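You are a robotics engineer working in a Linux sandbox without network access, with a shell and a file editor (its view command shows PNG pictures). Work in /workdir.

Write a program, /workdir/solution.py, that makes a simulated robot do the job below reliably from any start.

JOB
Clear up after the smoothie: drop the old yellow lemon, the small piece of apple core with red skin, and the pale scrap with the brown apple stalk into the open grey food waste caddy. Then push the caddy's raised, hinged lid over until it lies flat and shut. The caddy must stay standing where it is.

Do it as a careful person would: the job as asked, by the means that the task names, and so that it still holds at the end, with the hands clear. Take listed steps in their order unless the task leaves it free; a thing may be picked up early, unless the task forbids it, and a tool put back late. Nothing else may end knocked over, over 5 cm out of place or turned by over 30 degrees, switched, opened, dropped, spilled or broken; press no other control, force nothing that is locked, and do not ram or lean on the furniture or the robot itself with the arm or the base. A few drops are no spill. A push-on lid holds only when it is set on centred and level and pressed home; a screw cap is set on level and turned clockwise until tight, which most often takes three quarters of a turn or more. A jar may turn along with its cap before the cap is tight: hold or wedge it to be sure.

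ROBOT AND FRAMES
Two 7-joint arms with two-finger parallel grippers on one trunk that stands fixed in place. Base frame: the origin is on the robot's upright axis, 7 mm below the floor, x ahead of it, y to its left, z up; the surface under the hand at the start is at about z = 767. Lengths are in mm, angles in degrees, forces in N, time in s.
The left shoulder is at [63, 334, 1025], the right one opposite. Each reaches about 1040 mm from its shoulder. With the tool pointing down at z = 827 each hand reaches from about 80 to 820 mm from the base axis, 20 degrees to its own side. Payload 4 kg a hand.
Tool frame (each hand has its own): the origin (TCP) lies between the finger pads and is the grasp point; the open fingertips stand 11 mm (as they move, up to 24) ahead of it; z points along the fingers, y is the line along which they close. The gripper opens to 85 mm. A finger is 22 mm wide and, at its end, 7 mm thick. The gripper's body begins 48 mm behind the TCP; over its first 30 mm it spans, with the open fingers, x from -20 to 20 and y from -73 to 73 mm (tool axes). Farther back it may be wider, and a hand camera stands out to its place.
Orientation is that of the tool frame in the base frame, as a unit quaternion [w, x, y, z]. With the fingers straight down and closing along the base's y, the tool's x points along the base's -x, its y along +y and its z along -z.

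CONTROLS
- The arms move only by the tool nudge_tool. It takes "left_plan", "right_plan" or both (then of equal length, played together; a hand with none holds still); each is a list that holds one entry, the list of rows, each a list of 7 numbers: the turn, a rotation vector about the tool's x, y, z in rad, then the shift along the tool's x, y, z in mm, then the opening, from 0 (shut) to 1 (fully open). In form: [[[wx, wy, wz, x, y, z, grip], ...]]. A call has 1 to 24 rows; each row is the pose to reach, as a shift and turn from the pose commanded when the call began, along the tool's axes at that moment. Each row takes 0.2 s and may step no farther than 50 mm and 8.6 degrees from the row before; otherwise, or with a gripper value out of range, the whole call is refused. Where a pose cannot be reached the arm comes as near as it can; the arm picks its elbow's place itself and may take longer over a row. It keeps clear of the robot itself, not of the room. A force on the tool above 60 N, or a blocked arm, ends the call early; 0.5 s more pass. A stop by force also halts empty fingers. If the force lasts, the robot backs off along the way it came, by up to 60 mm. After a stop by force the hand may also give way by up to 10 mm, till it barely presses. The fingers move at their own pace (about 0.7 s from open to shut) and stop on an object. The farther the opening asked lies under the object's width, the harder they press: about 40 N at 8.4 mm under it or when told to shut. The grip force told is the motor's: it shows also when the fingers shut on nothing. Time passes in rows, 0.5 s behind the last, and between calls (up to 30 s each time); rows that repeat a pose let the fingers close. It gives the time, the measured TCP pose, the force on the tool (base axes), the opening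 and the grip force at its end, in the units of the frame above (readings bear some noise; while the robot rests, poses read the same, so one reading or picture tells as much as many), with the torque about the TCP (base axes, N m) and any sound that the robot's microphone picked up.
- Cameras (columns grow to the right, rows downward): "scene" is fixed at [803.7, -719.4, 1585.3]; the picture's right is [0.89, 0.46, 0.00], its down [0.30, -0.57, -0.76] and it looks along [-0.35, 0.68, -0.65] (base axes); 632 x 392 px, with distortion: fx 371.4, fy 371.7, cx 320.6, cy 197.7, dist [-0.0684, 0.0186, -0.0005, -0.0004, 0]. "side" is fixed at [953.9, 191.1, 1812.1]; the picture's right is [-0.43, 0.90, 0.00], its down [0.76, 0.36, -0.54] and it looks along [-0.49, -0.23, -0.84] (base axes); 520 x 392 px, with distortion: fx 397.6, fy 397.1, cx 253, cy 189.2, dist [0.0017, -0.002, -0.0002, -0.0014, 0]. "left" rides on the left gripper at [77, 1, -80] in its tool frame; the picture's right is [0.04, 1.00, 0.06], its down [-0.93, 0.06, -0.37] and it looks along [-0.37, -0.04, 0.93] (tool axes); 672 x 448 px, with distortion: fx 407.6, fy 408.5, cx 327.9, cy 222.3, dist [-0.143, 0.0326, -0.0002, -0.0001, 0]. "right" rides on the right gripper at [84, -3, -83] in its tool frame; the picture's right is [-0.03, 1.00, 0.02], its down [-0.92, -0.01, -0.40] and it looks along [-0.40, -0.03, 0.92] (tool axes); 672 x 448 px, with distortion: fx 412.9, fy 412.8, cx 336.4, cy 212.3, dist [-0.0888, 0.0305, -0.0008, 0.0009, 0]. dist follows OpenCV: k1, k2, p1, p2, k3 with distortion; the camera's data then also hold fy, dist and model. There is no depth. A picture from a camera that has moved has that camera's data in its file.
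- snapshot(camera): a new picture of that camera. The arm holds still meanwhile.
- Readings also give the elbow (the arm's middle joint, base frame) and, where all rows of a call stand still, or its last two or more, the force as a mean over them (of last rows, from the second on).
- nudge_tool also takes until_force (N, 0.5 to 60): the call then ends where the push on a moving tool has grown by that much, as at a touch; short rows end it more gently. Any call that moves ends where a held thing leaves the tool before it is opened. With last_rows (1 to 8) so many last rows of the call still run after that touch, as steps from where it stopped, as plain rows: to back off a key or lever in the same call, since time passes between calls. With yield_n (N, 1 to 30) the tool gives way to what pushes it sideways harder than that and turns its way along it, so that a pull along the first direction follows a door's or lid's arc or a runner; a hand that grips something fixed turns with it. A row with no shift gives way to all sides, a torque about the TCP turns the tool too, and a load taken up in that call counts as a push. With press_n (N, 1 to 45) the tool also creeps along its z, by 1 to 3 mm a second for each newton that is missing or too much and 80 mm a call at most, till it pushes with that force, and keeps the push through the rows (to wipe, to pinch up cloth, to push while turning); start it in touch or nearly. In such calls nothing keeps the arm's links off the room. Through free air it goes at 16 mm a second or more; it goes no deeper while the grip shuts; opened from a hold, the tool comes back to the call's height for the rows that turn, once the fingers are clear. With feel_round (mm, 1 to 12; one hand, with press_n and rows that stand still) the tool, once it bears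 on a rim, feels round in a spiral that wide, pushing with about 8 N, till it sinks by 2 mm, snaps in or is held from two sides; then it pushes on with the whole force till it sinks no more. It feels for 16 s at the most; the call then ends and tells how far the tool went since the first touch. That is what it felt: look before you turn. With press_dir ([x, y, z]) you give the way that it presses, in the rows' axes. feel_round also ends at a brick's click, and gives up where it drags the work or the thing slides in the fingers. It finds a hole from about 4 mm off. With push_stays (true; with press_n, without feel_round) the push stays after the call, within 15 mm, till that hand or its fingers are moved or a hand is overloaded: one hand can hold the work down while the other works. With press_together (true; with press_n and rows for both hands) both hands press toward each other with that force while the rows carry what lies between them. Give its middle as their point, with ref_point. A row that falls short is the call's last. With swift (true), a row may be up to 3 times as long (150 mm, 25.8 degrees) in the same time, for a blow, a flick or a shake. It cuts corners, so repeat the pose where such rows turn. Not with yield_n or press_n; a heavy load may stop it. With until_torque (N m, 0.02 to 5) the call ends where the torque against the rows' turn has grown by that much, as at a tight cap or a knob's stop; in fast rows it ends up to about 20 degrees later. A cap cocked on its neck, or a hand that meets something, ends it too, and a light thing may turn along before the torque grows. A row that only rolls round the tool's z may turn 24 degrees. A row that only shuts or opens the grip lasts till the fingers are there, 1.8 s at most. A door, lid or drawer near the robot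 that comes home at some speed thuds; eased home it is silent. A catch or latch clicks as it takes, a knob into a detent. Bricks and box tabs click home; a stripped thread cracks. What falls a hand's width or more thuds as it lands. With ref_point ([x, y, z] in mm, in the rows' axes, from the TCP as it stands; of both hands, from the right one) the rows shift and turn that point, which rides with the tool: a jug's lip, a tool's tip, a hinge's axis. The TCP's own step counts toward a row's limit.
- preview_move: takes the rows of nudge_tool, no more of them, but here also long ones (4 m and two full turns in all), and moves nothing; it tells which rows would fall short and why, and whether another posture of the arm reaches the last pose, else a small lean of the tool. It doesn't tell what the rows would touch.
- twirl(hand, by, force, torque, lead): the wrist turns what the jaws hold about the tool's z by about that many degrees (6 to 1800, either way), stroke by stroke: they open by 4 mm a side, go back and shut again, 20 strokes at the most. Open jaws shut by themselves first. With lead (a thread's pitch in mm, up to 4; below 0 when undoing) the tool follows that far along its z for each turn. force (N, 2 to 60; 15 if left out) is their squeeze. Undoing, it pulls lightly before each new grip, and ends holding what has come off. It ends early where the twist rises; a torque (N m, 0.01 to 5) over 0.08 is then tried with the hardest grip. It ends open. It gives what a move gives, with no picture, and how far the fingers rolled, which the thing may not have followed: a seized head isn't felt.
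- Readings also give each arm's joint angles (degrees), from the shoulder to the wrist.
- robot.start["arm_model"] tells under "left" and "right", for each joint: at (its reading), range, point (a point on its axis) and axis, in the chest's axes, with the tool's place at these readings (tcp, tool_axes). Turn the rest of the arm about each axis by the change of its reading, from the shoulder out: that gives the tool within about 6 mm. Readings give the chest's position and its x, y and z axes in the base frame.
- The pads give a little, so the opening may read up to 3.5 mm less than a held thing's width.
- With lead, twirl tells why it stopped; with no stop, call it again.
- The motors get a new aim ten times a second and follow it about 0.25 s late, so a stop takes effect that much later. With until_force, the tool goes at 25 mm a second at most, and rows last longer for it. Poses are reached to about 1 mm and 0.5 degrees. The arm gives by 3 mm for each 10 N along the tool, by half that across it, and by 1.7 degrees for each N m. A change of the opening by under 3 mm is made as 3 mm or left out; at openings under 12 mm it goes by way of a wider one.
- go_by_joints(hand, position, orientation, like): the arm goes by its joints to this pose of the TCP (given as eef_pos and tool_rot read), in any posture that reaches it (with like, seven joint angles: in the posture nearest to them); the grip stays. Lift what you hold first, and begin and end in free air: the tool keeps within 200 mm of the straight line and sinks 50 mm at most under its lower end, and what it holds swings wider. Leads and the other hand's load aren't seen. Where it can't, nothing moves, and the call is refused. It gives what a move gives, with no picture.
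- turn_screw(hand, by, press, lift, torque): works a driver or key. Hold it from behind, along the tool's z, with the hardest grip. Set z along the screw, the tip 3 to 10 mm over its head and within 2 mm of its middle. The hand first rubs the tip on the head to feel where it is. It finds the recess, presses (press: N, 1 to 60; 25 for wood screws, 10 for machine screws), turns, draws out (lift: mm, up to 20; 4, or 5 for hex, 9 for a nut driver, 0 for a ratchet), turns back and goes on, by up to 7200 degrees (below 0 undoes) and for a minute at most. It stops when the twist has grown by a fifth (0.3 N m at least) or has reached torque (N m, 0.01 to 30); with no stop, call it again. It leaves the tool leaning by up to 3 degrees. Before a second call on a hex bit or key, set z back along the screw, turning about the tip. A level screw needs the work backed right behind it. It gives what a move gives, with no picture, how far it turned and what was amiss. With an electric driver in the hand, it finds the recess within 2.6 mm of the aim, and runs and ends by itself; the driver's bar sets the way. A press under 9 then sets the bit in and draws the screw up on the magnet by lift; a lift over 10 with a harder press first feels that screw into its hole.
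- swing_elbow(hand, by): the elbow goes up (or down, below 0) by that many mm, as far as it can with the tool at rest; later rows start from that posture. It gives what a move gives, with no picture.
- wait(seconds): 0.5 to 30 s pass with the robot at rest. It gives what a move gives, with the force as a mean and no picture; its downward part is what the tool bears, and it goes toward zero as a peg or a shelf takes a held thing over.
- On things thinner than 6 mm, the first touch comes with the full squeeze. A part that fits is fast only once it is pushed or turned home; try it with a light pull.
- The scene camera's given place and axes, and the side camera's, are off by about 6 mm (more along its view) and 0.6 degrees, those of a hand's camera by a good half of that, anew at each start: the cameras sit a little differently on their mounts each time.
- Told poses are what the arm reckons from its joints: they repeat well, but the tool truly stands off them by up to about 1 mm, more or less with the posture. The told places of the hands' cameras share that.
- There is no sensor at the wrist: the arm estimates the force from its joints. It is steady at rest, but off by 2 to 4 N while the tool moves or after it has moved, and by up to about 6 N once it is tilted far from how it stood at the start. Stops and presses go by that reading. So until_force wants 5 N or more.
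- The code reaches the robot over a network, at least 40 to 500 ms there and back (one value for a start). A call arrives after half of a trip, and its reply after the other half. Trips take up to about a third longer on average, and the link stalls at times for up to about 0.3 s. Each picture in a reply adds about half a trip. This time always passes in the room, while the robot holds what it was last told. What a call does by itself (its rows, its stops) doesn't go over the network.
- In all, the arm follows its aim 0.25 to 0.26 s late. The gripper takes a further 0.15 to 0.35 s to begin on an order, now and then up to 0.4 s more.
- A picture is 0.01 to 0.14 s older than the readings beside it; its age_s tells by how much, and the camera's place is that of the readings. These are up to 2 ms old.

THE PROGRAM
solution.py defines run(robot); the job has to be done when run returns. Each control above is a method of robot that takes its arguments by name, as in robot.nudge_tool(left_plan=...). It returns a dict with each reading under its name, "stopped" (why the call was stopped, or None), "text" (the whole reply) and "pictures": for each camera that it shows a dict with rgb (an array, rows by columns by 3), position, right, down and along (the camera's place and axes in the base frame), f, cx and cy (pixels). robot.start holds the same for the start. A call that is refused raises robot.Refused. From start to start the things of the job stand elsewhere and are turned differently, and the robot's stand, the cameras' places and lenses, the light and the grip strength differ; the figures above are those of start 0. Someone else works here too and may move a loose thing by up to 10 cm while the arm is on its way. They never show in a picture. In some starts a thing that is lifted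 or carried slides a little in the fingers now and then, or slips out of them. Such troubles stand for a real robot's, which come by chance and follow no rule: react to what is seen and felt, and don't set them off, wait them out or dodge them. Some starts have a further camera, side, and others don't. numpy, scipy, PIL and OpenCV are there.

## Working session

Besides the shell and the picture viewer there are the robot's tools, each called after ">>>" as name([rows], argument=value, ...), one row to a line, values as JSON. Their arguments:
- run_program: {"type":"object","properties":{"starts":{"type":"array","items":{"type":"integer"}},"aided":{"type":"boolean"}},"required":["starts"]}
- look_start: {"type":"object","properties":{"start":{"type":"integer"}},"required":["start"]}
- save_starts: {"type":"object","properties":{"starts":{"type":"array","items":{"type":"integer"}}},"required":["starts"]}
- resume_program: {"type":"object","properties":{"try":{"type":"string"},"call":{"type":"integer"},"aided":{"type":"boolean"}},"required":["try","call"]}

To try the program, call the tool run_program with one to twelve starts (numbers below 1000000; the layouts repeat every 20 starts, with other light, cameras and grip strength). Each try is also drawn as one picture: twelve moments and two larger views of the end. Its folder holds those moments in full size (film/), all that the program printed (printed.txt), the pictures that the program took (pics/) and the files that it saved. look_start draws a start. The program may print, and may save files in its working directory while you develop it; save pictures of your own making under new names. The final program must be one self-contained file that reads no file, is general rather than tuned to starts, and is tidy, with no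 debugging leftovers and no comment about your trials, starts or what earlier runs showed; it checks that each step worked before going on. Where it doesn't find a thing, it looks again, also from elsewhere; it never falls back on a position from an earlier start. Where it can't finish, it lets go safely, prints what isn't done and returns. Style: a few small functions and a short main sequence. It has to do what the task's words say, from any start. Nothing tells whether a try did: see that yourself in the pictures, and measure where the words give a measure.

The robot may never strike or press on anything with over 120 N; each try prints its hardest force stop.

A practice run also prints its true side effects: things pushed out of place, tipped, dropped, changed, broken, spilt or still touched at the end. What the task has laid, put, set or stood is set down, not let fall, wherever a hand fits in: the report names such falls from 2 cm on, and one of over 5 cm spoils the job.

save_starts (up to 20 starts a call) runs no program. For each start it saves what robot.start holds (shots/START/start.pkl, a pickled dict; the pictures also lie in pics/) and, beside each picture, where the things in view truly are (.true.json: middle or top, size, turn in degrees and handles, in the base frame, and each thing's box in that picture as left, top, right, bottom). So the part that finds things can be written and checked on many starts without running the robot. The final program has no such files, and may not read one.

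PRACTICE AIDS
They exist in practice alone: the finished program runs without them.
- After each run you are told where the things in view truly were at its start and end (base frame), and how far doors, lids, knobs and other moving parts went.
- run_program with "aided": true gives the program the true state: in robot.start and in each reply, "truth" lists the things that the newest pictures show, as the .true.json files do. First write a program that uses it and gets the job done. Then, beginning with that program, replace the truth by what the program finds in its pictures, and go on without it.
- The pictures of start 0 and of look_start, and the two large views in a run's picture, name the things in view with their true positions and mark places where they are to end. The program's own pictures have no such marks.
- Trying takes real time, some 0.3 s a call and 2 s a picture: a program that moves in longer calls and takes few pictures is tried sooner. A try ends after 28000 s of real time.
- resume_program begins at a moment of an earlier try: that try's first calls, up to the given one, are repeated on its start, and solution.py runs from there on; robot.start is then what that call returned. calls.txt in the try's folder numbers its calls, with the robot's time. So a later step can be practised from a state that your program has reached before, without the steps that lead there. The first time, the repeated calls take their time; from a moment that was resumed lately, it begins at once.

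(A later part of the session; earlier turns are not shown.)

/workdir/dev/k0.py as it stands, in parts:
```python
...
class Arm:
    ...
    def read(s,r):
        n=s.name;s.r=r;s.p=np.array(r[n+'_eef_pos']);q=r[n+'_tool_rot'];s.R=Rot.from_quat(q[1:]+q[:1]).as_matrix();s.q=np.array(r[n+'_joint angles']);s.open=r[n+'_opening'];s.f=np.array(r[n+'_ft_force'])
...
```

```bash
cd /workdir/dev && sleep 1; sed -n 450,880p ../solution.py
```

```text
    yellowness, redness, blue, bright = (view.sample(image, grid) for image in (
        view.yellowness, view.redness, view.blue, view.lightness > np.percentile(view.lightness, 70) - 1.2))
    shown, board = view.shows(grid), background(blue, 61) > 0.5
    flesh = (yellowness - background(yellowness, 61) > 0.08) & (yellowness > 0.06) & (bright > 0.5)
    skin = redness - np.maximum(background(redness, 61), 0) > 0.2
    island = shrunk(grown(blue > 0.5, 18), 20) & (yellowness + redness > -0.15)
    mask = grown(shrunk((flesh | skin | island) & shown, 2), 2)
    for window, patch in blobs(shrunk(grown(mask, 3), 3), 70, 900, 45):
        points = grid[window][patch]
        middle = points.mean(0)
        whole = shown[window][grown(patch, 3)].all()
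        if whole and norm(points - middle).max() < 28 and flesh[window][patch].sum() > 40:
            on_board = board[window][patch].mean() > 0.3
            around = grown(patch, 40) & ~grown(patch, 10)
            alone = mask[window][around].sum() < 40 and shown[window][around].mean() > 0.8
            ray = middle - view.position
            spot = middle + ray * (surface(table, on_board) + 5 - middle[2]) / ray[2] - 5 * UP
            outline = grid[window][patch & ~shrunk(patch, 1)] - middle
            yield Item(CORE if len(points) > 345 else STALK, spot, outline, len(points), on_board, alone)


# ---------------------------------------------------------------- the arms

UPPER_ARM, FOREARM, HAND, WIDEST = 420.8, 314.4, 309.5, 85.0
LINK_RADII = [74, 78, 80, 82, 84, 72, 60, 56, 56, 60, 64]
FIRM_HOLD, SOFT_HOLD, THINNEST = 16.0, 3.2, 4.5
JOINT_LOW = np.array([-170, -120, -170, 16, -170, -113, -165]) * DEG
JOINT_HIGH = np.array([170, 120, 170, 140, 170, 113, 165]) * DEG
# Where a hand goes to look: x, y to its own side, z, inward turn and slant of its view. It waits at the last.
LOOKOUTS = [(390, 190, 1340, 5, 8), (560, 90, 1330, 0, 18), (400, 540, 1340, 28, 18)]
JOINT_SIGNS = {"left": np.array([-1, 1, 1, 1, 1, 1, 1]), "right": np.array([1, 1, -1, 1, -1, 1, -1])}


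def fingertip(opening):
    """How far the fingertips stand ahead of the TCP."""
    return np.sqrt(57.15 ** 2 - (opening / 2 - 5.2) ** 2) - 33.15


def pad_tip(opening):
    return xyz(0, opening / 2, fingertip(opening))


def tip_depth(axes, opening):
    """How far the lowest corner of the fingertips lies under the TCP."""
    down = abs(axes[..., 2, :])
    return down[..., 0] * 11 + down[..., 1] * (opening / 2 + 7) + down[..., 2] * fingertip(opening)


def low_corner(axes, opening):
    """The way from the TCP to the lowest point between the fingertips."""
    return fingertip(opening) * axes[..., 2] - 11 * np.sign(axes[..., 2, :1].round(3)) * axes[..., 0]


def finger_strokes(opening):
    """Short strokes along those edges of the finger pads that the hand's camera sees, in the tool frame."""
    corners = pad_tip(opening) + [(-11, 0, -30), (-11, 0, 0), (11, 0, 0), (11, 7, 0), (11, 7, -30)]
    shares = np.linspace(0.1, 0.9, 6)[:, None, None] + [[0], [0.02]]
    strokes = np.concatenate([a + shares * (b - a) for a, b in zip(corners, corners[1:])])
    return np.concatenate([strokes, strokes * [1, -1, 1]])


def hand_balls(opening, load=None):
    """Balls (x, y, z, radius in the tool frame) that cover wrist, cameras, fingers and load."""
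    tip, half = fingertip(opening), opening / 2
    wrist = [(0, 0, z, r) for z, r in ((-270, 55), (-230, 48), (-195, 47), (-160, 47), (-125, 45), (-95, 42))]
    fittings = [(-50, 0, -122, 22), (58, 0, -155, 22), (58, 0, -110, 14), (88, 0, -97, 24), (0, 0, -68, 24)]
    side = [(58, 30, -155, 22), (0, 41 + half / 4, -85, 24), (0, 41 + half / 4, -62, 24),
            (0, half + 17, tip - 57, 20), (0, half + 9, tip - 40, 15), (0, half + 4, tip - 20, 12),
            (6, half + 3, tip - 5, 6), (-6, half + 3, tip - 5, 6)]
    held = {None: [], LEMON: [(14, 0, 4, 32), (-14, 0, 4, 32)]}.get(load, [(16, 0, 20, 22), (-16, 0, 20, 22)])
    return np.array(wrist + fittings + side + [(x, -y, z, r) for x, y, z, r in side] + held, float)


def within_range(joints):
    return np.all((joints > JOINT_LOW) & (joints < JOINT_HIGH), -1)


class Arm:
    """One arm: its model, its last readings and its moves."""

    def __init__(self, robot, name):
        self.robot, self.name = robot, name
        self.side = 1 if name == "left" else -1
        self.shoulder = np.array(robot.start["chest position"]) + [60, 330 * self.side, 0]
        self.grip, self.load, self.heard = WIDEST, None, ""
        self.note(robot.start)
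        picture = robot.start["pictures"][name]
        self.lens = (picture["position"] - self.tcp) @ self.axes
        self.lens_error = np.zeros(3)
        self.lens_pitch = np.arccos(picture["along"] @ self.axes[:, 2])
        x, y, z, inward, slant = np.transpose(LOOKOUTS)
        yaw = -self.side * inward * DEG
        self.lookouts = self.inverse(xyz(x, y * self.side, z), tool_axes(yaw, self.lens_pitch + slant * DEG, yaw))

    def forward(self, joints):
        """Elbow, wrist, TCP and tool axes for arrays of joint angles."""
        q = np.moveaxis(joints, -1, 0)
        upper = turn(2, q[0]) @ turn(1, q[1])
        fore = upper @ turn(2, q[2]) @ turn(1, q[3])
        axes = fore @ turn(2, q[4]) @ turn(1, q[5]) @ turn(2, q[6]) * [-1, -1, 1]
        elbow = self.shoulder + UPPER_ARM * upper[..., 2]
        wrist = elbow + FOREARM * fore[..., 2]
        return elbow, wrist, wrist + HAND * axes[..., 2], axes

    def inverse(self, tcp, axes, swing=0.0):
        """Joint angles for arrays of poses; `swing` is the third joint, which leans the elbow."""
        reach = tcp - HAND * axes[..., 2] - self.shoulder
        q4 = np.arccos(np.clip((norm(reach) ** 2 - UPPER_ARM ** 2 - FOREARM ** 2) / (2 * UPPER_ARM * FOREARM), -1, 1))
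        q3 = swing + 0 * q4
        ahead, aside = FOREARM * np.sin(q4) * np.cos(q3), FOREARM * np.sin(q4) * np.sin(q3)
        radial = np.sqrt(np.maximum(norm(reach[..., :2]) ** 2 - aside ** 2, 1))
        q1 = bearing(reach) - np.arctan2(aside, radial)
        q2 = np.arctan2(radial, reach[..., 2]) - np.arctan2(ahead, UPPER_ARM + FOREARM * np.cos(q4))
        rest = np.swapaxes(turn(2, q1) @ turn(1, q2) @ turn(2, q3) @ turn(1, q4), -1, -2) @ axes * [-1, -1, 1]
        flip = np.where(rest[..., 0, 2] < 0, -1, 1)
        q5 = np.arctan2(flip * rest[..., 1, 2], flip * rest[..., 0, 2])
        q7 = np.arctan2(flip * rest[..., 2, 1], -flip * rest[..., 2, 0])
        return np.stack([q1, q2, q3, q4, q5, flip * np.arccos(np.clip(rest[..., 2, 2], -1, 1)), q7], -1)

    def balls(self, joints, hand):
        """Centres and radii of balls that cover the links and the given hand."""
        elbow, wrist, tcp, axes = self.forward(joints)
        links = np.concatenate([np.linspace(self.shoulder, elbow, 8, axis=-2)[..., 3:, :],
                                np.linspace(elbow, wrist, 7, axis=-2)[..., 1:, :]], -2)
        centres = np.concatenate([links, tcp[..., None, :] + hand[:, :3] @ np.swapaxes(axes, -1, -2)], -2)
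        return centres, np.r_[LINK_RADII, hand[:, 3]]

    def note(self, reply):
        w, x, y, z = reply[f"{self.name}_tool_rot"]
        self.axes = Rotation.from_quat([x, y, z, w]).as_matrix()
        self.tcp = np.array(reply[f"{self.name}_eef_pos"], float)
        self.joints = np.array(reply[f"{self.name}_joint angles"]) * JOINT_SIGNS[self.name] * DEG
        self.opening = float(np.clip(reply[f"{self.name}_opening"], 0, WIDEST))
        self.squeeze = reply[f"{self.name}_grasp_force"]
        self.heard += " ".join(line for line in reply["text"].splitlines() if line.startswith("heard"))
        if self.load:
            self.keep_hold()
        return reply["stopped"]

    def keep_hold(self):
        """Check that the load is still between the jaws, and tighten them on a scrap that has slid."""
        name, self.load = self.load, None
        if name == LEMON:
            held = self.squeeze > 2 or self.sees_lemon_held()
        else:
            held = self.grip_firmly(THINNEST, 0.75 * FIRM_HOLD)
        if not held:
            raise Lost(f"the {name} slipped out of the fingers", self.tcp)
        self.load = name

    def nudge(self, rows, **options):
        plan = [[[*map(float, row), float(self.grip / WIDEST)] for row in rows]]
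        return self.note(self.robot.nudge_tool(**{f"{self.name}_plan": plan}, **options))

    def rows_to(self, tcp, axes):
        return np.hstack([Rotation.from_matrix(self.axes.T @ axes).as_rotvec(), (tcp - self.tcp) @ self.axes])

    def slide(self, tcp, axes=None, step=20, **options):
        """Move the tool along a straight line; gives the reason if the move was stopped."""
        row = self.rows_to(tcp, self.axes if axes is None else axes)
        count = int(np.clip(np.ceil(max(norm(row[3:]) / step, norm(row[:3]) / (5 * DEG))), 1, 24))
        return self.nudge(np.linspace(0, row, count + 1)[1:], **options)

    def go(self, tcp, axes=None, step=20):
        """Slide through free air, and check that the tool has got there."""
        stopped = self.slide(tcp, axes, step)
        if stopped or norm(self.tcp - tcp) > 8:
            raise Trouble(stopped or f"the {self.name} hand fell short")

        self.grip = np.clip(opening, 0, WIDEST)
        self.nudge(np.zeros((2, 6)))

    def rest(self, seconds):
        self.nudge(np.zeros((5 * seconds, 6)))

    def grip_firmly(self, narrowest, force=FIRM_HOLD):
        """Shut the jaws in their smallest steps till they hold without crushing; tells whether they do."""
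        while self.squeeze < force and self.opening > narrowest and self.grip > 0:
            self.set_grip(self.grip - 3.2)
        return self.opening > narrowest and self.squeeze > SOFT_HOLD

    def grip_softly(self, width):
        """Creep onto a soft thing till the jaws hold it with a few newtons; tells whether they do.

        They would bite if aimed more than 1 mm under its width, and they make no step under 3 mm,
        so each closer aim is approached anew from a wider opening.
        """
        aim, enough = width + 2, SOFT_HOLD
        for _ in range(18):
            for wider in (7, 2.3, 0):
                self.set_grip(aim + wider)
            if self.squeeze > enough:
                self.rest(2)
            if self.squeeze > enough:
                return True
            aim = min(self.opening + 0.24 * self.squeeze - 1, aim + 0.2)
            enough -= 0.3 * (self.squeeze > 1.5)
        return False

    def sees_lemon_held(self):
        view = self.look()
        between_jaws = self.tcp + level_grid(0, 3, (4, 0), (9, 15)) @ self.axes.T
        return view.sample(view.yellow(PALE_YELLOW), between_jaws).mean() > 0.5

    def swing_to(self, joints):
        """Go straight through joint space, in pieces short enough for the tool to stay on course."""
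        pieces = int(np.ceil(max(abs(joints - self.joints)[:6].max() / (50 * DEG), 1)))
        for between in np.linspace(self.joints, joints, pieces + 1)[1:]:
            _, _, tcp, axes = self.forward(np.linspace(self.joints, between, 25)[1:])
            try:
                stopped = self.note(self.robot.go_by_joints(
                    hand=self.name, position=tcp[-1].tolist(), like=(between * JOINT_SIGNS[self.name] / DEG).tolist(),
                    orientation=np.roll(Rotation.from_matrix(axes[-1]).as_quat(), 1).tolist()))
            except self.robot.Refused:
                stopped = self.nudge(self.rows_to(tcp, axes))
            if stopped:
                raise Trouble(stopped)

    def look(self, picture=None):
        view = take_view(self.robot, self.name, picture)
        view.position += self.lens_error @ view.axes
        finger = pad_tip(self.opening) + [*product((-15, 15), (-4, 12), [4]), *product((-19, 19), (-8, 36), [-55])]
        for side in (1, -1):
            view.hide(self.tcp + finger * [1, side, 1] @ self.axes.T)
        return view

    def calibrate(self, views):
        """Correct the camera's place by where the fingers show in its views; the last one is from here."""
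        strokes = (self.tcp + finger_strokes(self.opening) @ self.axes.T - views[-1].position) @ views[-1].axes.T
        for pitch in (1, 0.2):
            tries = self.lens_error + xyz(*combinations(*[np.arange(-8, 9) * pitch] * 3)) * [1, 1, 1.8]
            match = sum(edge_match(v, v.position + (strokes - tries[:, None, None]) @ v.axes, 2) for v in views)
            self.lens_error = tries[match.sum(1).argmax()]
        for view in views:
            view.position += self.lens_error @ view.axes


def take_view(robot, camera, picture=None):
    """A view from the given picture of this camera, or else from a new one."""
    picture = picture or robot.snapshot(camera=camera)["pictures"][camera]
    return View(camera, picture, colour_cast(robot.start["pictures"][camera]))


# ---------------------------------------------------------------- planning

ROUGH_TABLE, CLUTTER_HEIGHT, TALLEST, TRUNK_FRONT = 767.0, 120.0, 425.0, 140.0
SWINGS = np.array([0, -30, 30, -60, 60, -85, 85]) * DEG


@dataclass
class Scene:
    """What is known of the table and what stands on it."""
    robot: object
    arms: list
    table: float = ROUGH_TABLE
    cup: np.ndarray = None
    caddy: Caddy = None
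    board: np.ndarray = None
    items: dict = field(default_factory=dict)
    undone: set = field(default_factory=lambda: {LEMON, CORE, STALK, LID})

    def other(self, arm):
        return self.arms[arm is self.arms[0]]

    def bare_spots(self, lifted=None):
        """The spots of the board that no item lies near."""
        spots = self.board
        for item in self.items.values():
            spots = spots[(norm(spots - item.spot) > 75) | (item.name == lifted)]
        return spots

    def distance(self, points):
        """Signed distance to the tall things; until they are found, to where any of them could be."""
        if self.caddy is None:
            return corner_distance(280 - points[..., 0], points[..., 2] - self.table - TALLEST)
        return np.minimum(self.caddy.distance(points), cup_distance(self.cup, points))

    def clearance(self, arm, joints, hand, other_joints=None):
        """For each posture, the least gap to caddy, cup, trunk and other arm (waiting, unless told otherwise)."""
        centres, radii = arm.balls(joints, hand)
        gaps = self.distance(centres)
        gaps[..., -len(hand):] = np.minimum(gaps, centres[..., 0] - TRUNK_FRONT)[..., -len(hand):]
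        other = self.other(arm)
        elbow, wrist, tcp, _ = other.forward(other.lookouts[-1] if other_joints is None else other_joints)
        for point in (elbow, (elbow + wrist) / 2, wrist, 0.3 * wrist + 0.7 * tcp):
            gaps = np.minimum(gaps, norm(centres - point) - 120)
        return (gaps - radii).min(-1)


@dataclass
class Reach:
    """A straight stroke of the tool, from a posture in free air to the place of the work."""
    cost: float
    joints: np.ndarray
    begin: np.ndarray
    end: np.ndarray
    axes: np.ndarray


def best_reach(scene, arm, begin, end, axes, cost, hand, least_gap, end_scene=None):
    """The cheapest of many strokes that the arm can follow with room to spare, or None.

    With `end_scene` the stroke changes the scene, so only its two ends have to be clear.
    """
    index, swing = combinations(np.arange(len(cost)), SWINGS)
    joints = arm.inverse(end[index], axes[index], swing)
    index, swing = index[within_range(joints)], swing[within_range(joints)]
    order = np.argsort(cost[index] + 0.5 * abs(swing))
    best = None
    for batch in np.array_split(order, len(order) // 1500 + 1):
        i, base = index[batch], cost[index[batch]] + 0.5 * abs(swing[batch])
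        if not len(i) or best and best.cost < base[0]:
            break
        joints = arm.inverse(np.linspace(begin[i], end[i], 6), axes[i], swing[batch])
        if end_scene:
            gaps = np.array([scene.clearance(arm, joints[0], hand), end_scene.clearance(arm, joints[-1], hand)])
        else:
            gaps = scene.clearance(arm, joints, hand)
        fine = within_range(joints).all(0) & (np.ptp(joints, axis=0).max(-1) < 50 * DEG) & (gaps.min(0) > least_gap)
        total = (base + (np.maximum(35 - gaps.min(0), 0) / 15) ** 2 + (np.maximum(45 - gaps[0], 0) / 30) ** 2
                 + 0.15 * abs(joints[0] - arm.joints).max(-1) + 3 * np.maximum(28 * DEG - joints[..., 3].min(0), 0))
        k = np.where(fine, total, np.inf).argmin()
        if fine[k] and (best is None or total[k] < best.cost):
            best = Reach(total[k], joints[0, k], begin[i[k]], end[i[k]], axes[i[k]])
    return best


def jaw_opening(item):
    return WIDEST if item.name == LEMON else 56.0


def lemon_grasps(item, axes, askew):
    """TCP places and costs for grasps across the lemon's waist, as deep as the table allows."""
    radius = item.width(item.axis) / 2
    depth = np.minimum((tip_depth(axes, 2 * radius) + 4 - radius) / axes[:, 2, 2], 4)
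    return item.spot + radius * UP + depth[:, None] * axes[..., 2], (askew / 7) ** 2


def scrap_grasps(item, axes, askew, yaw, pitch):
    """TCP places and costs for grasps of a scrap.

    An upright hand is centred on it and takes it across. A tilted one reaches it only with the fingers'
    lowest corner, which goes to its middle and holds the three-cornered core best from end to end.
    """
    cost = (askew / 20) ** 2
    if item.name == CORE:
        across = (askew / 10) ** 2 + np.interp(abs(pitch) / DEG, [10, 25], [0, 3])
        cost = np.minimum(across, 1.5 + ((90 - askew) / 12) ** 2)
    ahead = np.sign(pitch) * np.interp(abs(pitch) / DEG, [0, 10, 20, 35, 50], [-11, -6, -1.5, 1.5, 2.5])
    ahead += (askew > 45) * 1.5 * item.middle(yaw)
    aim = item.spot + heading(yaw) * ahead[:, None] + heading(yaw + np.pi / 2) * item.middle(yaw + np.pi / 2)[:, None]
    return aim - low_corner(axes, 15), cost


def plan_grasp(scene, arm, item):
    """Take the item in a way that suits its shape, with the hand as upright as it can be."""
    rolls = [0, -8, 8, -16, 16, -24, 24] if item.name == LEMON else [0]
    twist, pitch, roll, steep = combinations(np.arange(0, 360, 5) * DEG, np.arange(-30, 63, 3) * DEG,
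                                             np.array(rolls) * DEG, [1, 0])
    yaw, askew = item.axis + twist, np.arcsin(abs(np.sin(twist))) / DEG
    axes = turn(2, yaw) @ turn(1, -pitch) @ turn(0, roll) * [1, -1, -1]
    end, cost = lemon_grasps(item, axes, askew) if item.name == LEMON else scrap_grasps(item, axes, askew, yaw, pitch)
    cost += (pitch / (36 * DEG)) ** 2 + (roll / (18 * DEG)) ** 2 + 0.1 * (1 - steep)
    begin = end + 125 * unit(steep[:, None] * UP - axes[..., 2])
    return best_reach(scene, arm, begin, end, axes, cost, hand_balls(jaw_opening(item)), 7)


def release_opening(name):
    return 74.0 if name == LEMON else 50.0


def plan_drop(scene, arm, name):
    """Lower the item into the caddy, as deep as the hand fits."""
    caddy = scene.caddy
    x, y, depth, yaw, tilt, toward = combinations(
        [-30, -10, 10], [-30, 0, 30], [70, 45, 20, 0], np.arange(0, 360, 22.5) * DEG + caddy.yaw,
        np.arange(0, 50, 8) * DEG, np.arange(-60, 61, 30) * DEG + bearing(caddy.foot - arm.shoulder))
    end = caddy.to_base(xyz(x, y, caddy.HEIGHT - depth))
    begin = caddy.to_base(xyz(x, y, caddy.HEIGHT + 85))
    cost = (70 - depth) / 70 + (tilt / (45 * DEG)) ** 2 + np.hypot(x, y) / 100
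    return best_reach(scene, arm, begin, end, tool_axes(yaw, tilt, toward), cost,
                      hand_balls(release_opening(name), name), 16)


def cost_of(reach):
    return reach.cost if reach else 100.0


def handy_spots(scene, arm, lifted):
    """Bare spots of the board, well apart, beginning with those that this arm reaches best."""
    spots = scene.bare_spots(lifted)
    awkward = norm(spots - arm.shoulder) + 2 * np.maximum(110 - scene.distance(spots + 150 * UP), 0)
    spots = spots[np.argsort(awkward)]
    while len(spots):
        yield spots[0]
        spots = spots[norm(spots - spots[0]) > 40]


def plan_set_down(scene, arm, item, grasp, next_arm):
    """Lay the item on a bare spot of the board, placed and turned to suit the arm that takes it next."""
    turns = turn(2, np.arange(-180, 180, 10) * DEG)
    axes, plans = turns @ grasp.axes, []
    for count, spot in enumerate(handy_spots(scene, next_arm, item.name)):
        if count > 2 and plans:
            break
        end = spot + turns @ (grasp.end - item.spot)
        askew = np.sin(bearing(axes[..., 0]) - bearing(spot - next_arm.shoulder)) ** 2
        for cost in (askew, 1 - askew):
            if reach := best_reach(scene, arm, end + 30 * UP, end, axes, 4 * cost, hand_balls(jaw_opening(item)), 12):
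                laid = replace(item, spot=spot, outline=item.outline @ grasp.axes @ reach.axes.T, on_board=True)
                plans.append((reach.cost + cost_of(plan_grasp(scene, next_arm, laid)), reach, laid))
    if not plans:
        raise Trouble("no bare spot on the board is within reach")
    return min(plans, key=lambda plan: plan[0])[1:]


def plan_look(scene, arm, spot):
    """Hold the hand's camera over the spot, with nothing in between."""
    yaw, slant, distance = combinations(np.arange(0, 360, 15) * DEG, np.arange(-15, 50, 5) * DEG, [330, 400, 480, 600])
    lens = spot - distance[:, None] * tool_axes(yaw, slant, yaw)[..., 2]
    axes = tool_axes(yaw, slant + arm.lens_pitch - 5 * DEG, yaw)
    hidden = scene.distance(np.linspace(spot, lens, 40)).min(0) < 15
    cost = (slant / (25 * DEG)) ** 2 + distance / 150 + 5 * hidden
    tcp = lens - axes @ arm.lens
    return best_reach(scene, arm, tcp, tcp, axes, cost, hand_balls(WIDEST), 30)


def plan_push(scene, arm):
    """Push the back of the lid near its top with the shut fingers, so that it goes over."""
    caddy = scene.caddy
```

```bash
cd /workdir/dev && sleep 1; sed -n 880,1400p ../solution.py
```

```text
    caddy = scene.caddy
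    across, yaw, tilt, toward = combinations([0, -50, 50], np.arange(0, 360, 30) * DEG + caddy.yaw,
                                             np.arange(0, 71, 7) * DEG, np.arange(0, 360, 15) * DEG)
    axes = tool_axes(yaw, tilt, toward)
    goal = max(caddy.lid - 30 * DEG, 8 * DEG)
    begin = caddy.to_base(caddy.on_lid(caddy.lid, 158, across, 70))
    end = caddy.to_base(caddy.on_lid(goal, 158, across, 20))
    cost = abs(across) / 200 + (tilt / (60 * DEG)) ** 2 + 0.5 * axes[..., 2] @ heading(caddy.yaw)
    return best_reach(scene, arm, *(tip - fingertip(0) * axes[..., 2] for tip in (begin, end)), axes, cost,
                      hand_balls(0), 15, replace(scene, caddy=replace(caddy, lid=goal - 12 * DEG)))


def plan_touch(scene, arm, points):
    """Come down toward one of the points with a corner of the shut fingers, and stop 35 mm short of it."""
    index, yaw, tilt = combinations(np.arange(len(points)), np.arange(0, 360, 10) * DEG, np.arange(0, 50, 4) * DEG)
    axes = tool_axes(yaw, tilt, yaw)
    end = points[index] - low_corner(axes, 0)
    return best_reach(scene, arm, end + 110 * UP, end + 35 * UP, axes, (tilt / (30 * DEG)) ** 2, hand_balls(0), 10)


def plan_route(scene, arm, goal):
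    """Postures on the way to `goal` that keep clear of everything, found by refining random detours."""
    hand, other_joints = hand_balls(arm.opening, arm.load), scene.other(arm).joints
    least_gap = min(25, scene.clearance(arm, np.array([arm.joints, goal]), hand, other_joints).min() - 4)

    def judge(vias):
        corners = np.concatenate([0 * vias[:, :1] + arm.joints, vias, 0 * vias[:, :1] + goal], 1)
        joints = np.linspace(corners[:, :-1], corners[:, 1:], 16, axis=2).reshape(len(vias), -1, 7)
        gaps = scene.clearance(arm, joints, hand, other_joints)
        _, wrist, tcp, _ = arm.forward(joints)
        height = np.minimum(tcp[..., 2], wrist[..., 2] - 120) - scene.table
        floor = min(CLUTTER_HEIGHT, height[0, 0] - 10, height[0, -1] - 10)
        cruise = min(CLUTTER_HEIGHT + 40, max(height[0, 0], height[0, -1]))
        risk = (np.maximum(65 - gaps, 0) / 15) ** 2 + (np.maximum(cruise - height, 0) / 30) ** 2
        if arm.load:
            risk += np.maximum(110 - norm((tcp - scene.cup)[..., :2]), 0) / 20 + np.maximum(height - 200, 0) / 200
        steps = norm(np.diff(tcp, axis=1)) + 100 * norm(np.diff(joints, axis=1))
        fault = np.maximum(least_gap - gaps.min(1), 0) + np.maximum(floor - height.min(1), 0)
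        return (steps * (1 + (risk[:, 1:] + risk[:, :-1]) / 2)).sum(1) + 300 * fault, fault

    straight = np.linspace(arm.joints, goal, 4)[None, 1:3]
    (straight_cost,), (straight_fault,) = judge(straight)
    random = np.random.default_rng(0)
    kept = straight
    for spread in np.geomspace(0.5, 0.04, 12):
        noise = random.normal(size=(250, 2, 7)) + random.normal(size=(250, 1, 7))
        noise *= spread * random.random((250, 1, 1)) * [1, 1, 0.5, 1, 0.5, 1, 0.7]
        vias = np.concatenate([kept, np.clip(random.choice(kept, 250) + noise, JOINT_LOW, JOINT_HIGH)])
        cost, fault = judge(vias)
        kept = vias[np.argsort(cost)[:12]]
    if not straight_fault and straight_cost < 1.15 * cost.min():
        return [goal]
    if fault[cost.argmin()] > 2:
        raise Trouble(f"no clear way for the {arm.name} arm")
    return [*kept[0], goal]


# ---------------------------------------------------------------- moving and looking around

ATTEMPTS = 8
NARROWEST = {LEMON: 35.0, CORE: 13.0, STALK: THINNEST}


def move_to(scene, arm, joints):
    here, there = (arm.balls(q, hand_balls(WIDEST))[0] for q in (arm.joints, joints))
    if norm(there - here).max() > 20:
        for posture in plan_route(scene, arm, joints):
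            arm.swing_to(posture)


def approach(scene, arm, reach, purpose):
    """Bring the tool to the beginning of a planned stroke."""
    if reach is None:
        raise Trouble(f"the {arm.name} arm has no way to {purpose}")
    move_to(scene, arm, reach.joints)
    arm.go(reach.begin, reach.axes)
    return reach


def release(arm):
    opening, arm.load = max(release_opening(arm.load), arm.opening + 14), None
    arm.set_grip(opening)


def withdraw(scene):
    """Draw both hands back to where they wait, open. What one still holds is first lowered onto what is under it."""
    for arm in sorted(scene.arms, key=lambda a: a.tcp[2]):
        if arm.load:
            start = arm.tcp
            with suppress(Lost):
                arm.slide(xyz(*start[:2], scene.table), until_force=6)
            release(arm)
            arm.slide(start)
        if arm.tcp[2] < scene.table + 70:
            arm.set_grip(max(arm.grip, 45))
            arm.slide(arm.tcp + 50 * unit(UP - arm.axes[:, 2]))
        move_to(scene, arm, arm.lookouts[-1])
        if arm.grip < WIDEST:
            arm.set_grip(WIDEST)


def touch(scene, points, purpose):
    """Lower the shut fingers of a hand till they touch at one of the points; gives that arm and its stroke."""
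    reaches = {arm: plan_touch(scene, arm, points) for arm in scene.arms}
    arm = min(reaches, key=lambda a: cost_of(reaches[a]))
    arm.set_grip(0)
    reach = approach(scene, arm, reaches[arm], purpose)
    arm.go(reach.end)
    if not arm.slide(reach.end - 52 * UP, step=2, until_force=6):
        raise Trouble(f"the fingers met nothing as they tried to {purpose}")
    return arm, reach


def tour(scene, arm):
    """The arm's views from all its lookouts."""
    views = []
    for lookout in arm.lookouts:
        move_to(scene, arm, lookout)
        views.append(arm.look())
    return views


def aim_at(scene, spot):
    """Bring a hand's camera over the spot; gives that arm, or None if neither gets there."""
    looks = {arm: plan_look(scene, arm, spot) for arm in scene.arms}
    arm = min(looks, key=lambda a: cost_of(looks[a]))
    with suppress(Trouble):
        approach(scene, arm, looks[arm], "look")
        return arm


def items_in(scene, view, **region):
    """The items that a view shows outside the caddy and the cup."""
    finders = (find_lemons, find_scraps) if view.on_hand else (find_lemons,)
    return [item for find in finders for item in find(view, scene.table, **region) if not scene.caddy.holds(item.spot)
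            and in_sight(view, item.spot + item.outline, scene.distance).mean() > 0.7]


def note_items(scene, views, lost_at):
    """Keep the sightings that most views bear out. Off the board, a scrap counts only near where one was lost."""
    found = [item for view in views for item in items_in(scene, view)]
    groups = [[i for i in found if norm(i.spot - item.spot) < 15 and (i.name == LEMON) == (item.name == LEMON)]
              for item in found]
    kept = []
    for group in sorted(groups, key=lambda g: -sum(1 + 2 * i.on_board for i in g)):
        item = sorted(group, key=lambda i: i.area)[len(group) // 2]
        stray = lost_at is not None and norm((item.spot - lost_at)[:2]) < 400 and sum(i.alone for i in group) > 1
        sure = stray or item.name == LEMON or any(i.on_board for i in group)
        if sure and all(norm(item.spot - k.spot) > 22 for k in kept):
            kept.append(item)
    wanted = [name for name in (CORE, STALK) if name in scene.undone]
    scraps = [item for item in kept if item.name != LEMON]
    scraps = sorted(scraps[:len(wanted)] + [i for i in scraps[len(wanted):2] if i.on_board], key=lambda i: -i.area)
    names = (CORE, STALK) if len(scraps) == 2 else wanted if len(wanted) == 1 else [i.name for i in scraps]
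    scene.items = {name: replace(item, name=name) for name, item in zip(names, scraps)}
    scene.items.update((LEMON, item) for item in kept[::-1] if item.name == LEMON)


def take_stock(scene, views=None, lost_at=None):
    """Find board, cup, caddy and items in the given views, or else in new ones from all lookouts."""
    views = (views or [view for arm in scene.arms for view in tour(scene, arm)]) + [take_view(scene.robot, "scene")]
    score, caddy = fit_caddy(views, rim_candidates(views, scene.table) + [scene.caddy] * bool(scene.caddy))
    if score < 100:
        raise Trouble("the open caddy is not seen")
    scene.caddy, scene.cup, scene.board = caddy, find_cup(views, scene.table), find_board(views, scene.table)
    note_items(scene, views, lost_at)


def feel_table(scene):
    """Get the table's height exactly, by touching a near, bare spot of the board."""
    spots = scene.bare_spots()
    arm, reach = touch(scene, spots[np.argsort(spots[:, 0])[:400:7]], "feel the board")
    scene.table = scene.caddy.foot[2] = arm.tcp[2] - tip_depth(arm.axes, 0) - BOARD_THICKNESS
    arm.slide(reach.begin)
    withdraw(scene)


def survey(scene):
    """Lift both hands over everything, and find the table and all that stands on it."""
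    views = {arm: [arm.look(scene.robot.start["pictures"][arm.name])] for arm in scene.arms}
    for arm in scene.arms:
        arm.slide(xyz(*arm.tcp[:2], max(arm.tcp[2], scene.table + TALLEST + 40)))
    withdraw(scene)
    for arm in scene.arms:
        views[arm] += tour(scene, arm)
        arm.calibrate(views[arm])
    views = sum(views.values(), [])
    scene.table = find_table(views)
    take_stock(scene, views)
    feel_table(scene)
    take_stock(scene, views)


def caddy_has_moved(scene):
    """Whether the caddy fits new pictures, taken from where the cameras are, clearly better at another place."""
    views, old = [arm.look() for arm in scene.arms] + [take_view(scene.robot, "scene")], scene.caddy
    guesses = [replace(old, foot=c.foot, yaw=c.yaw) for c in rim_candidates(views, scene.table)
               if norm(c.foot - old.foot) < 150 and np.cos(c.yaw - old.yaw) > 0.7]
    return fit_caddy(views, [old, *guesses], resize=False)[0] > 1.18 * refine_caddy(views, old, 2, resize=False)[0]


def see_lid(scene):
    """Look how far the lid stands open; gives its angle."""
    from_aside = [arm.look() for arm in scene.arms] + [take_view(scene.robot, "scene")]
    arm = aim_at(scene, scene.caddy.mouth)
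    scene.caddy.lid = find_lid(arm.look() if arm else from_aside[-1], from_aside, scene.caddy)
    withdraw(scene)
    return scene.caddy.lid


def approach_caddy(scene, arm, plan, purpose):
    """Go to the beginning of a stroke at the caddy; if the caddy has been moved, find it and plan anew."""
    reach = approach(scene, arm, plan(scene, arm), purpose)
    if caddy_has_moved(scene):
        move_to(scene, arm, arm.lookouts[-1])
        take_stock(scene, tour(scene, scene.other(arm)) + [arm.look()])
        reach = approach(scene, arm, plan(scene, arm), purpose)
    return reach


def sight_near(scene, arm, name, spot):
    """The item as a new picture shows it near the spot, or None."""
    rivals = [i.spot for i in scene.items.values() if i.name != name]
    found = [i for i in items_in(scene, arm.look(), centre=spot[:2], half=(200, 200))
             if (i.name == LEMON) == (name == LEMON) and all(norm(i.spot - rival) > 18 for rival in rivals)
             and (i.on_board or i.alone or norm(i.spot - spot) < 20)]
    return replace(min(found, key=lambda i: norm(i.spot - spot) + 60 * (i.name != name)), name=name) if found else None


def search(scene, name, last_place):
    """Look for an item from all lookouts, then closely round its last place; tells whether it is found."""
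    take_stock(scene, lost_at=last_place)
    for spot in xyz(*last_place[:2], scene.table) + [0 * UP, *heading(np.arange(0, 360, 60) * DEG) * 200]:
        if name not in scene.items and (arm := aim_at(scene, spot)):
            item = sight_near(scene, arm, name, spot)
            scene.items.update({name: item} if item else {})
            withdraw(scene)
    return name in scene.items


# ---------------------------------------------------------------- throwing things away

def line_up(scene, arm, name):
    """Bring the open jaws just over the item, following it if it is moved; gives the grasp."""
    def look_again():
        old = scene.items[name]
        new = sight_near(scene, arm, name, old.spot)
        if new is None:
            raise Lost(f"the {name} is not where it was", old.spot)
        scene.items[name] = new
        return new.spot - old.spot

    shift = None
    for _ in range(ATTEMPTS):
        grasp = approach(scene, arm, plan_grasp(scene, arm, scene.items[name]), f"take the {name}")
        if shift is None or norm(shift) > 20:
            shift = look_again()
            continue
        arm.grip = min(jaw_opening(scene.items[name]) + 10, WIDEST)
        arm.go(grasp.end + (70 if name == LEMON else 40) * unit(grasp.begin - grasp.end))
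        shift = look_again()
        if norm(shift) < 9:
            return replace(grasp, end=grasp.end + shift)
        arm.go(grasp.begin)
    raise Trouble(f"the {name} does not lie still")


def take_hold(scene, arm, name):
    """Bring the fingers down beside the item and shut them on it; gives the grasp as it was made."""
    grasp = line_up(scene, arm, name)
    width = scene.items[name].width(bearing(grasp.axes[:, 0]))
    if name == LEMON:
        arm.slide(grasp.end, grasp.axes, step=5, until_force=8)
        held = norm(arm.tcp - grasp.end) < 5 and arm.grip_softly(width)
    else:
        arm.grip = max(width + 18, 34)
        arm.slide(grasp.end + 18 * UP, grasp.axes, step=5, until_force=8)
        arm.slide(grasp.end - 14 * UP, grasp.axes, step=2, until_force=6)
        if held := norm(arm.tcp - grasp.end) < 12:
            arm.set_grip(width + 5)
            held = arm.grip_firmly(NARROWEST[name])
    if not held:
        arm.set_grip(jaw_opening(scene.items[name]))
        raise Trouble(f"the fingers got no good hold of the {name}")
    arm.load = name
    return replace(grasp, end=arm.tcp)


def lift(arm, grasp):
    """Raise the held item a little, let it settle in the fingers, and raise it further."""
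    arm.slide(grasp.end + 10 * UP, step=2)
    arm.rest(2)
    if arm.opening < NARROWEST[arm.load]:
        raise Trouble(f"the {arm.load} is held only by its edge")
    arm.go(grasp.end + 0.25 * (grasp.begin - grasp.end), step=8)


def set_down(scene, arm, item, grasp, next_arm):
    reach, laid = plan_set_down(scene, arm, item, grasp, next_arm)
    if not item.on_board:
        move_to(scene, arm, grasp.joints)
    approach(scene, arm, reach, f"set down the {item.name}")
    arm.slide(reach.end - 4 * UP, step=2, until_force=5)
    release(arm)
    scene.items[item.name] = laid


def drop(scene, arm):
    """Lower the held item into the caddy's mouth and let it go."""
    reach = approach_caddy(scene, arm, partial(plan_drop, name=arm.load), "reach into the caddy")
    if arm.slide(reach.end, step=7, until_force=8):
        if arm.tcp[2] > scene.caddy.mouth[2] + 20:
            arm.slide(reach.begin)
            raise Blocked("the way into the caddy is blocked")
        arm.slide(arm.tcp + 15 * UP)
    scene.items.pop(arm.load, None)
    scene.undone.discard(arm.load)
    release(arm)
    arm.slide(reach.begin)


def carry(scene, name, attempt):
    """Take the item to the caddy or, if it lies awkwardly, to a place from which that is easier."""
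    grasps = {arm: cost_of(plan_grasp(scene, arm, scene.items[name])) for arm in scene.arms}
    drops = {arm: cost_of(plan_drop(scene, arm, name)) for arm in scene.arms}
    taker, dropper = min(grasps, key=grasps.get), min(drops, key=drops.get)
    single = min(scene.arms, key=lambda arm: grasps[arm] + drops[arm])
    direct = grasps[single] + drops[single] < grasps[taker] + drops[dropper] + 2.2 + 1.5 * attempt
    arm = single if direct else taker
    grasp = take_hold(scene, arm, name)
    item = scene.items[name]
    try:
        lift(arm, grasp)
        if direct:
            arm.go(grasp.begin)
            drop(scene, arm)
    finally:
        if arm.load:
            set_down(scene, arm, item, grasp, dropper)


def try_to_carry(scene, name, attempt):
    """Carry the item and draw the hands back; gives the trouble that came up, if any."""
    try:
        carry(scene, name, attempt)
    except (Trouble, scene.robot.Refused) as trouble:
        print(f"Trying again, as {trouble}.")
        return trouble
    finally:
        withdraw(scene)


def throw_away(scene, name):
    """Get the item into the caddy, finding and taking it again if it is moved or slips."""
    last_place = scene.board.mean(0)
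    for attempt in range(ATTEMPTS):
        if name not in scene.undone:
            return
        if name not in scene.items and not search(scene, name, last_place):
            if scene.caddy.holds(last_place):  # it slipped over the mouth and lies nowhere else
                scene.undone.discard(name)
            return
        trouble = try_to_carry(scene, name, attempt)
        if isinstance(trouble, Lost):
            scene.items.pop(name, None)
            last_place = trouble.place
        elif isinstance(trouble, Blocked):
            take_stock(scene)
            if see_lid(scene) < 45 * DEG:
                raise Trouble("the lid has come down too early")


def clear_up(scene):
    """Throw the items away in their order, and look that none is left lying."""
    for _ in range(2):
        for name in (LEMON, CORE, STALK):
            throw_away(scene, name)
        take_stock(scene)
        scene.undone.update(scene.items)
        if not scene.items:
            return


# ---------------------------------------------------------------- the lid

def push_lid(scene):
    """Push the lid over its balance, and see how far it has gone."""
    arm = min(scene.arms, key=lambda a: cost_of(plan_push(scene, a)))
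    arm.set_grip(0)
    push = approach_caddy(scene, arm, plan_push, "get behind the lid")
    arm.slide(push.end, step=6, until_force=10)
    arm.slide(push.begin)
    withdraw(scene)
    see_lid(scene)


def press_lid(scene):
    """Press the lowered lid ever harder till its catch clicks, over the caddy's foot so that nothing tips."""
    arm, press = touch(scene, scene.caddy.to_base([Caddy.on_lid(0, 166, 0, 10)]), "press the lid")
    for force in (10, 16, 24, 33, 45, 45):
        arm.nudge(np.zeros((8, 6)), press_n=force, press_dir=(-UP @ arm.axes).tolist())
        if any("click" in a.heard for a in scene.arms):
            scene.undone.discard(LID)
            break
    arm.slide(press.begin)
    withdraw(scene)


def shut_lid(scene):
    for _ in range(ATTEMPTS // 2):
        if scene.caddy.lid > 12 * DEG:
            push_lid(scene)
        elif LID in scene.undone:
            press_lid(scene)


# ---------------------------------------------------------------- the job

def run(robot):
    scene = Scene(robot, [Arm(robot, "left"), Arm(robot, "right")])
    try:
        survey(scene)
        clear_up(scene)
        shut_lid(scene)
    except (Trouble, robot.Refused) as trouble:
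        print(f"Stopped, as {trouble}.")
        with suppress(Trouble, robot.Refused):
            withdraw(scene)
    for name in sorted(scene.undone):
        print("Not done: the lid is not known to be shut." if name == LID else
              f"Not done: the {name} is not known to be in the caddy.")
```

```bash
cd /workdir && python3 - <<'E'
import ast,re,collections
src=open('solution.py').read()
t=ast.parse(src)
names=collections.Counter(re.findall(r'[A-Za-z_][A-Za-z_0-9]*',src))
for n in ast.walk(t):
    if isinstance(n,(ast.FunctionDef,ast.ClassDef)) and names[n.name]<2: print('unused',n.name)
    if isinstance(n,ast.Name) and isinstance(n.ctx,ast.Store) and names[n.id]<2: print('unused var',n.id,n.lineno)
print(re.findall(r'open\(|pickle|truth|imwrite|debug',src))
E
cp solution.py dev/final_candidate_A.py
```

```text
unused var LID_LENGTH 109
[]
```

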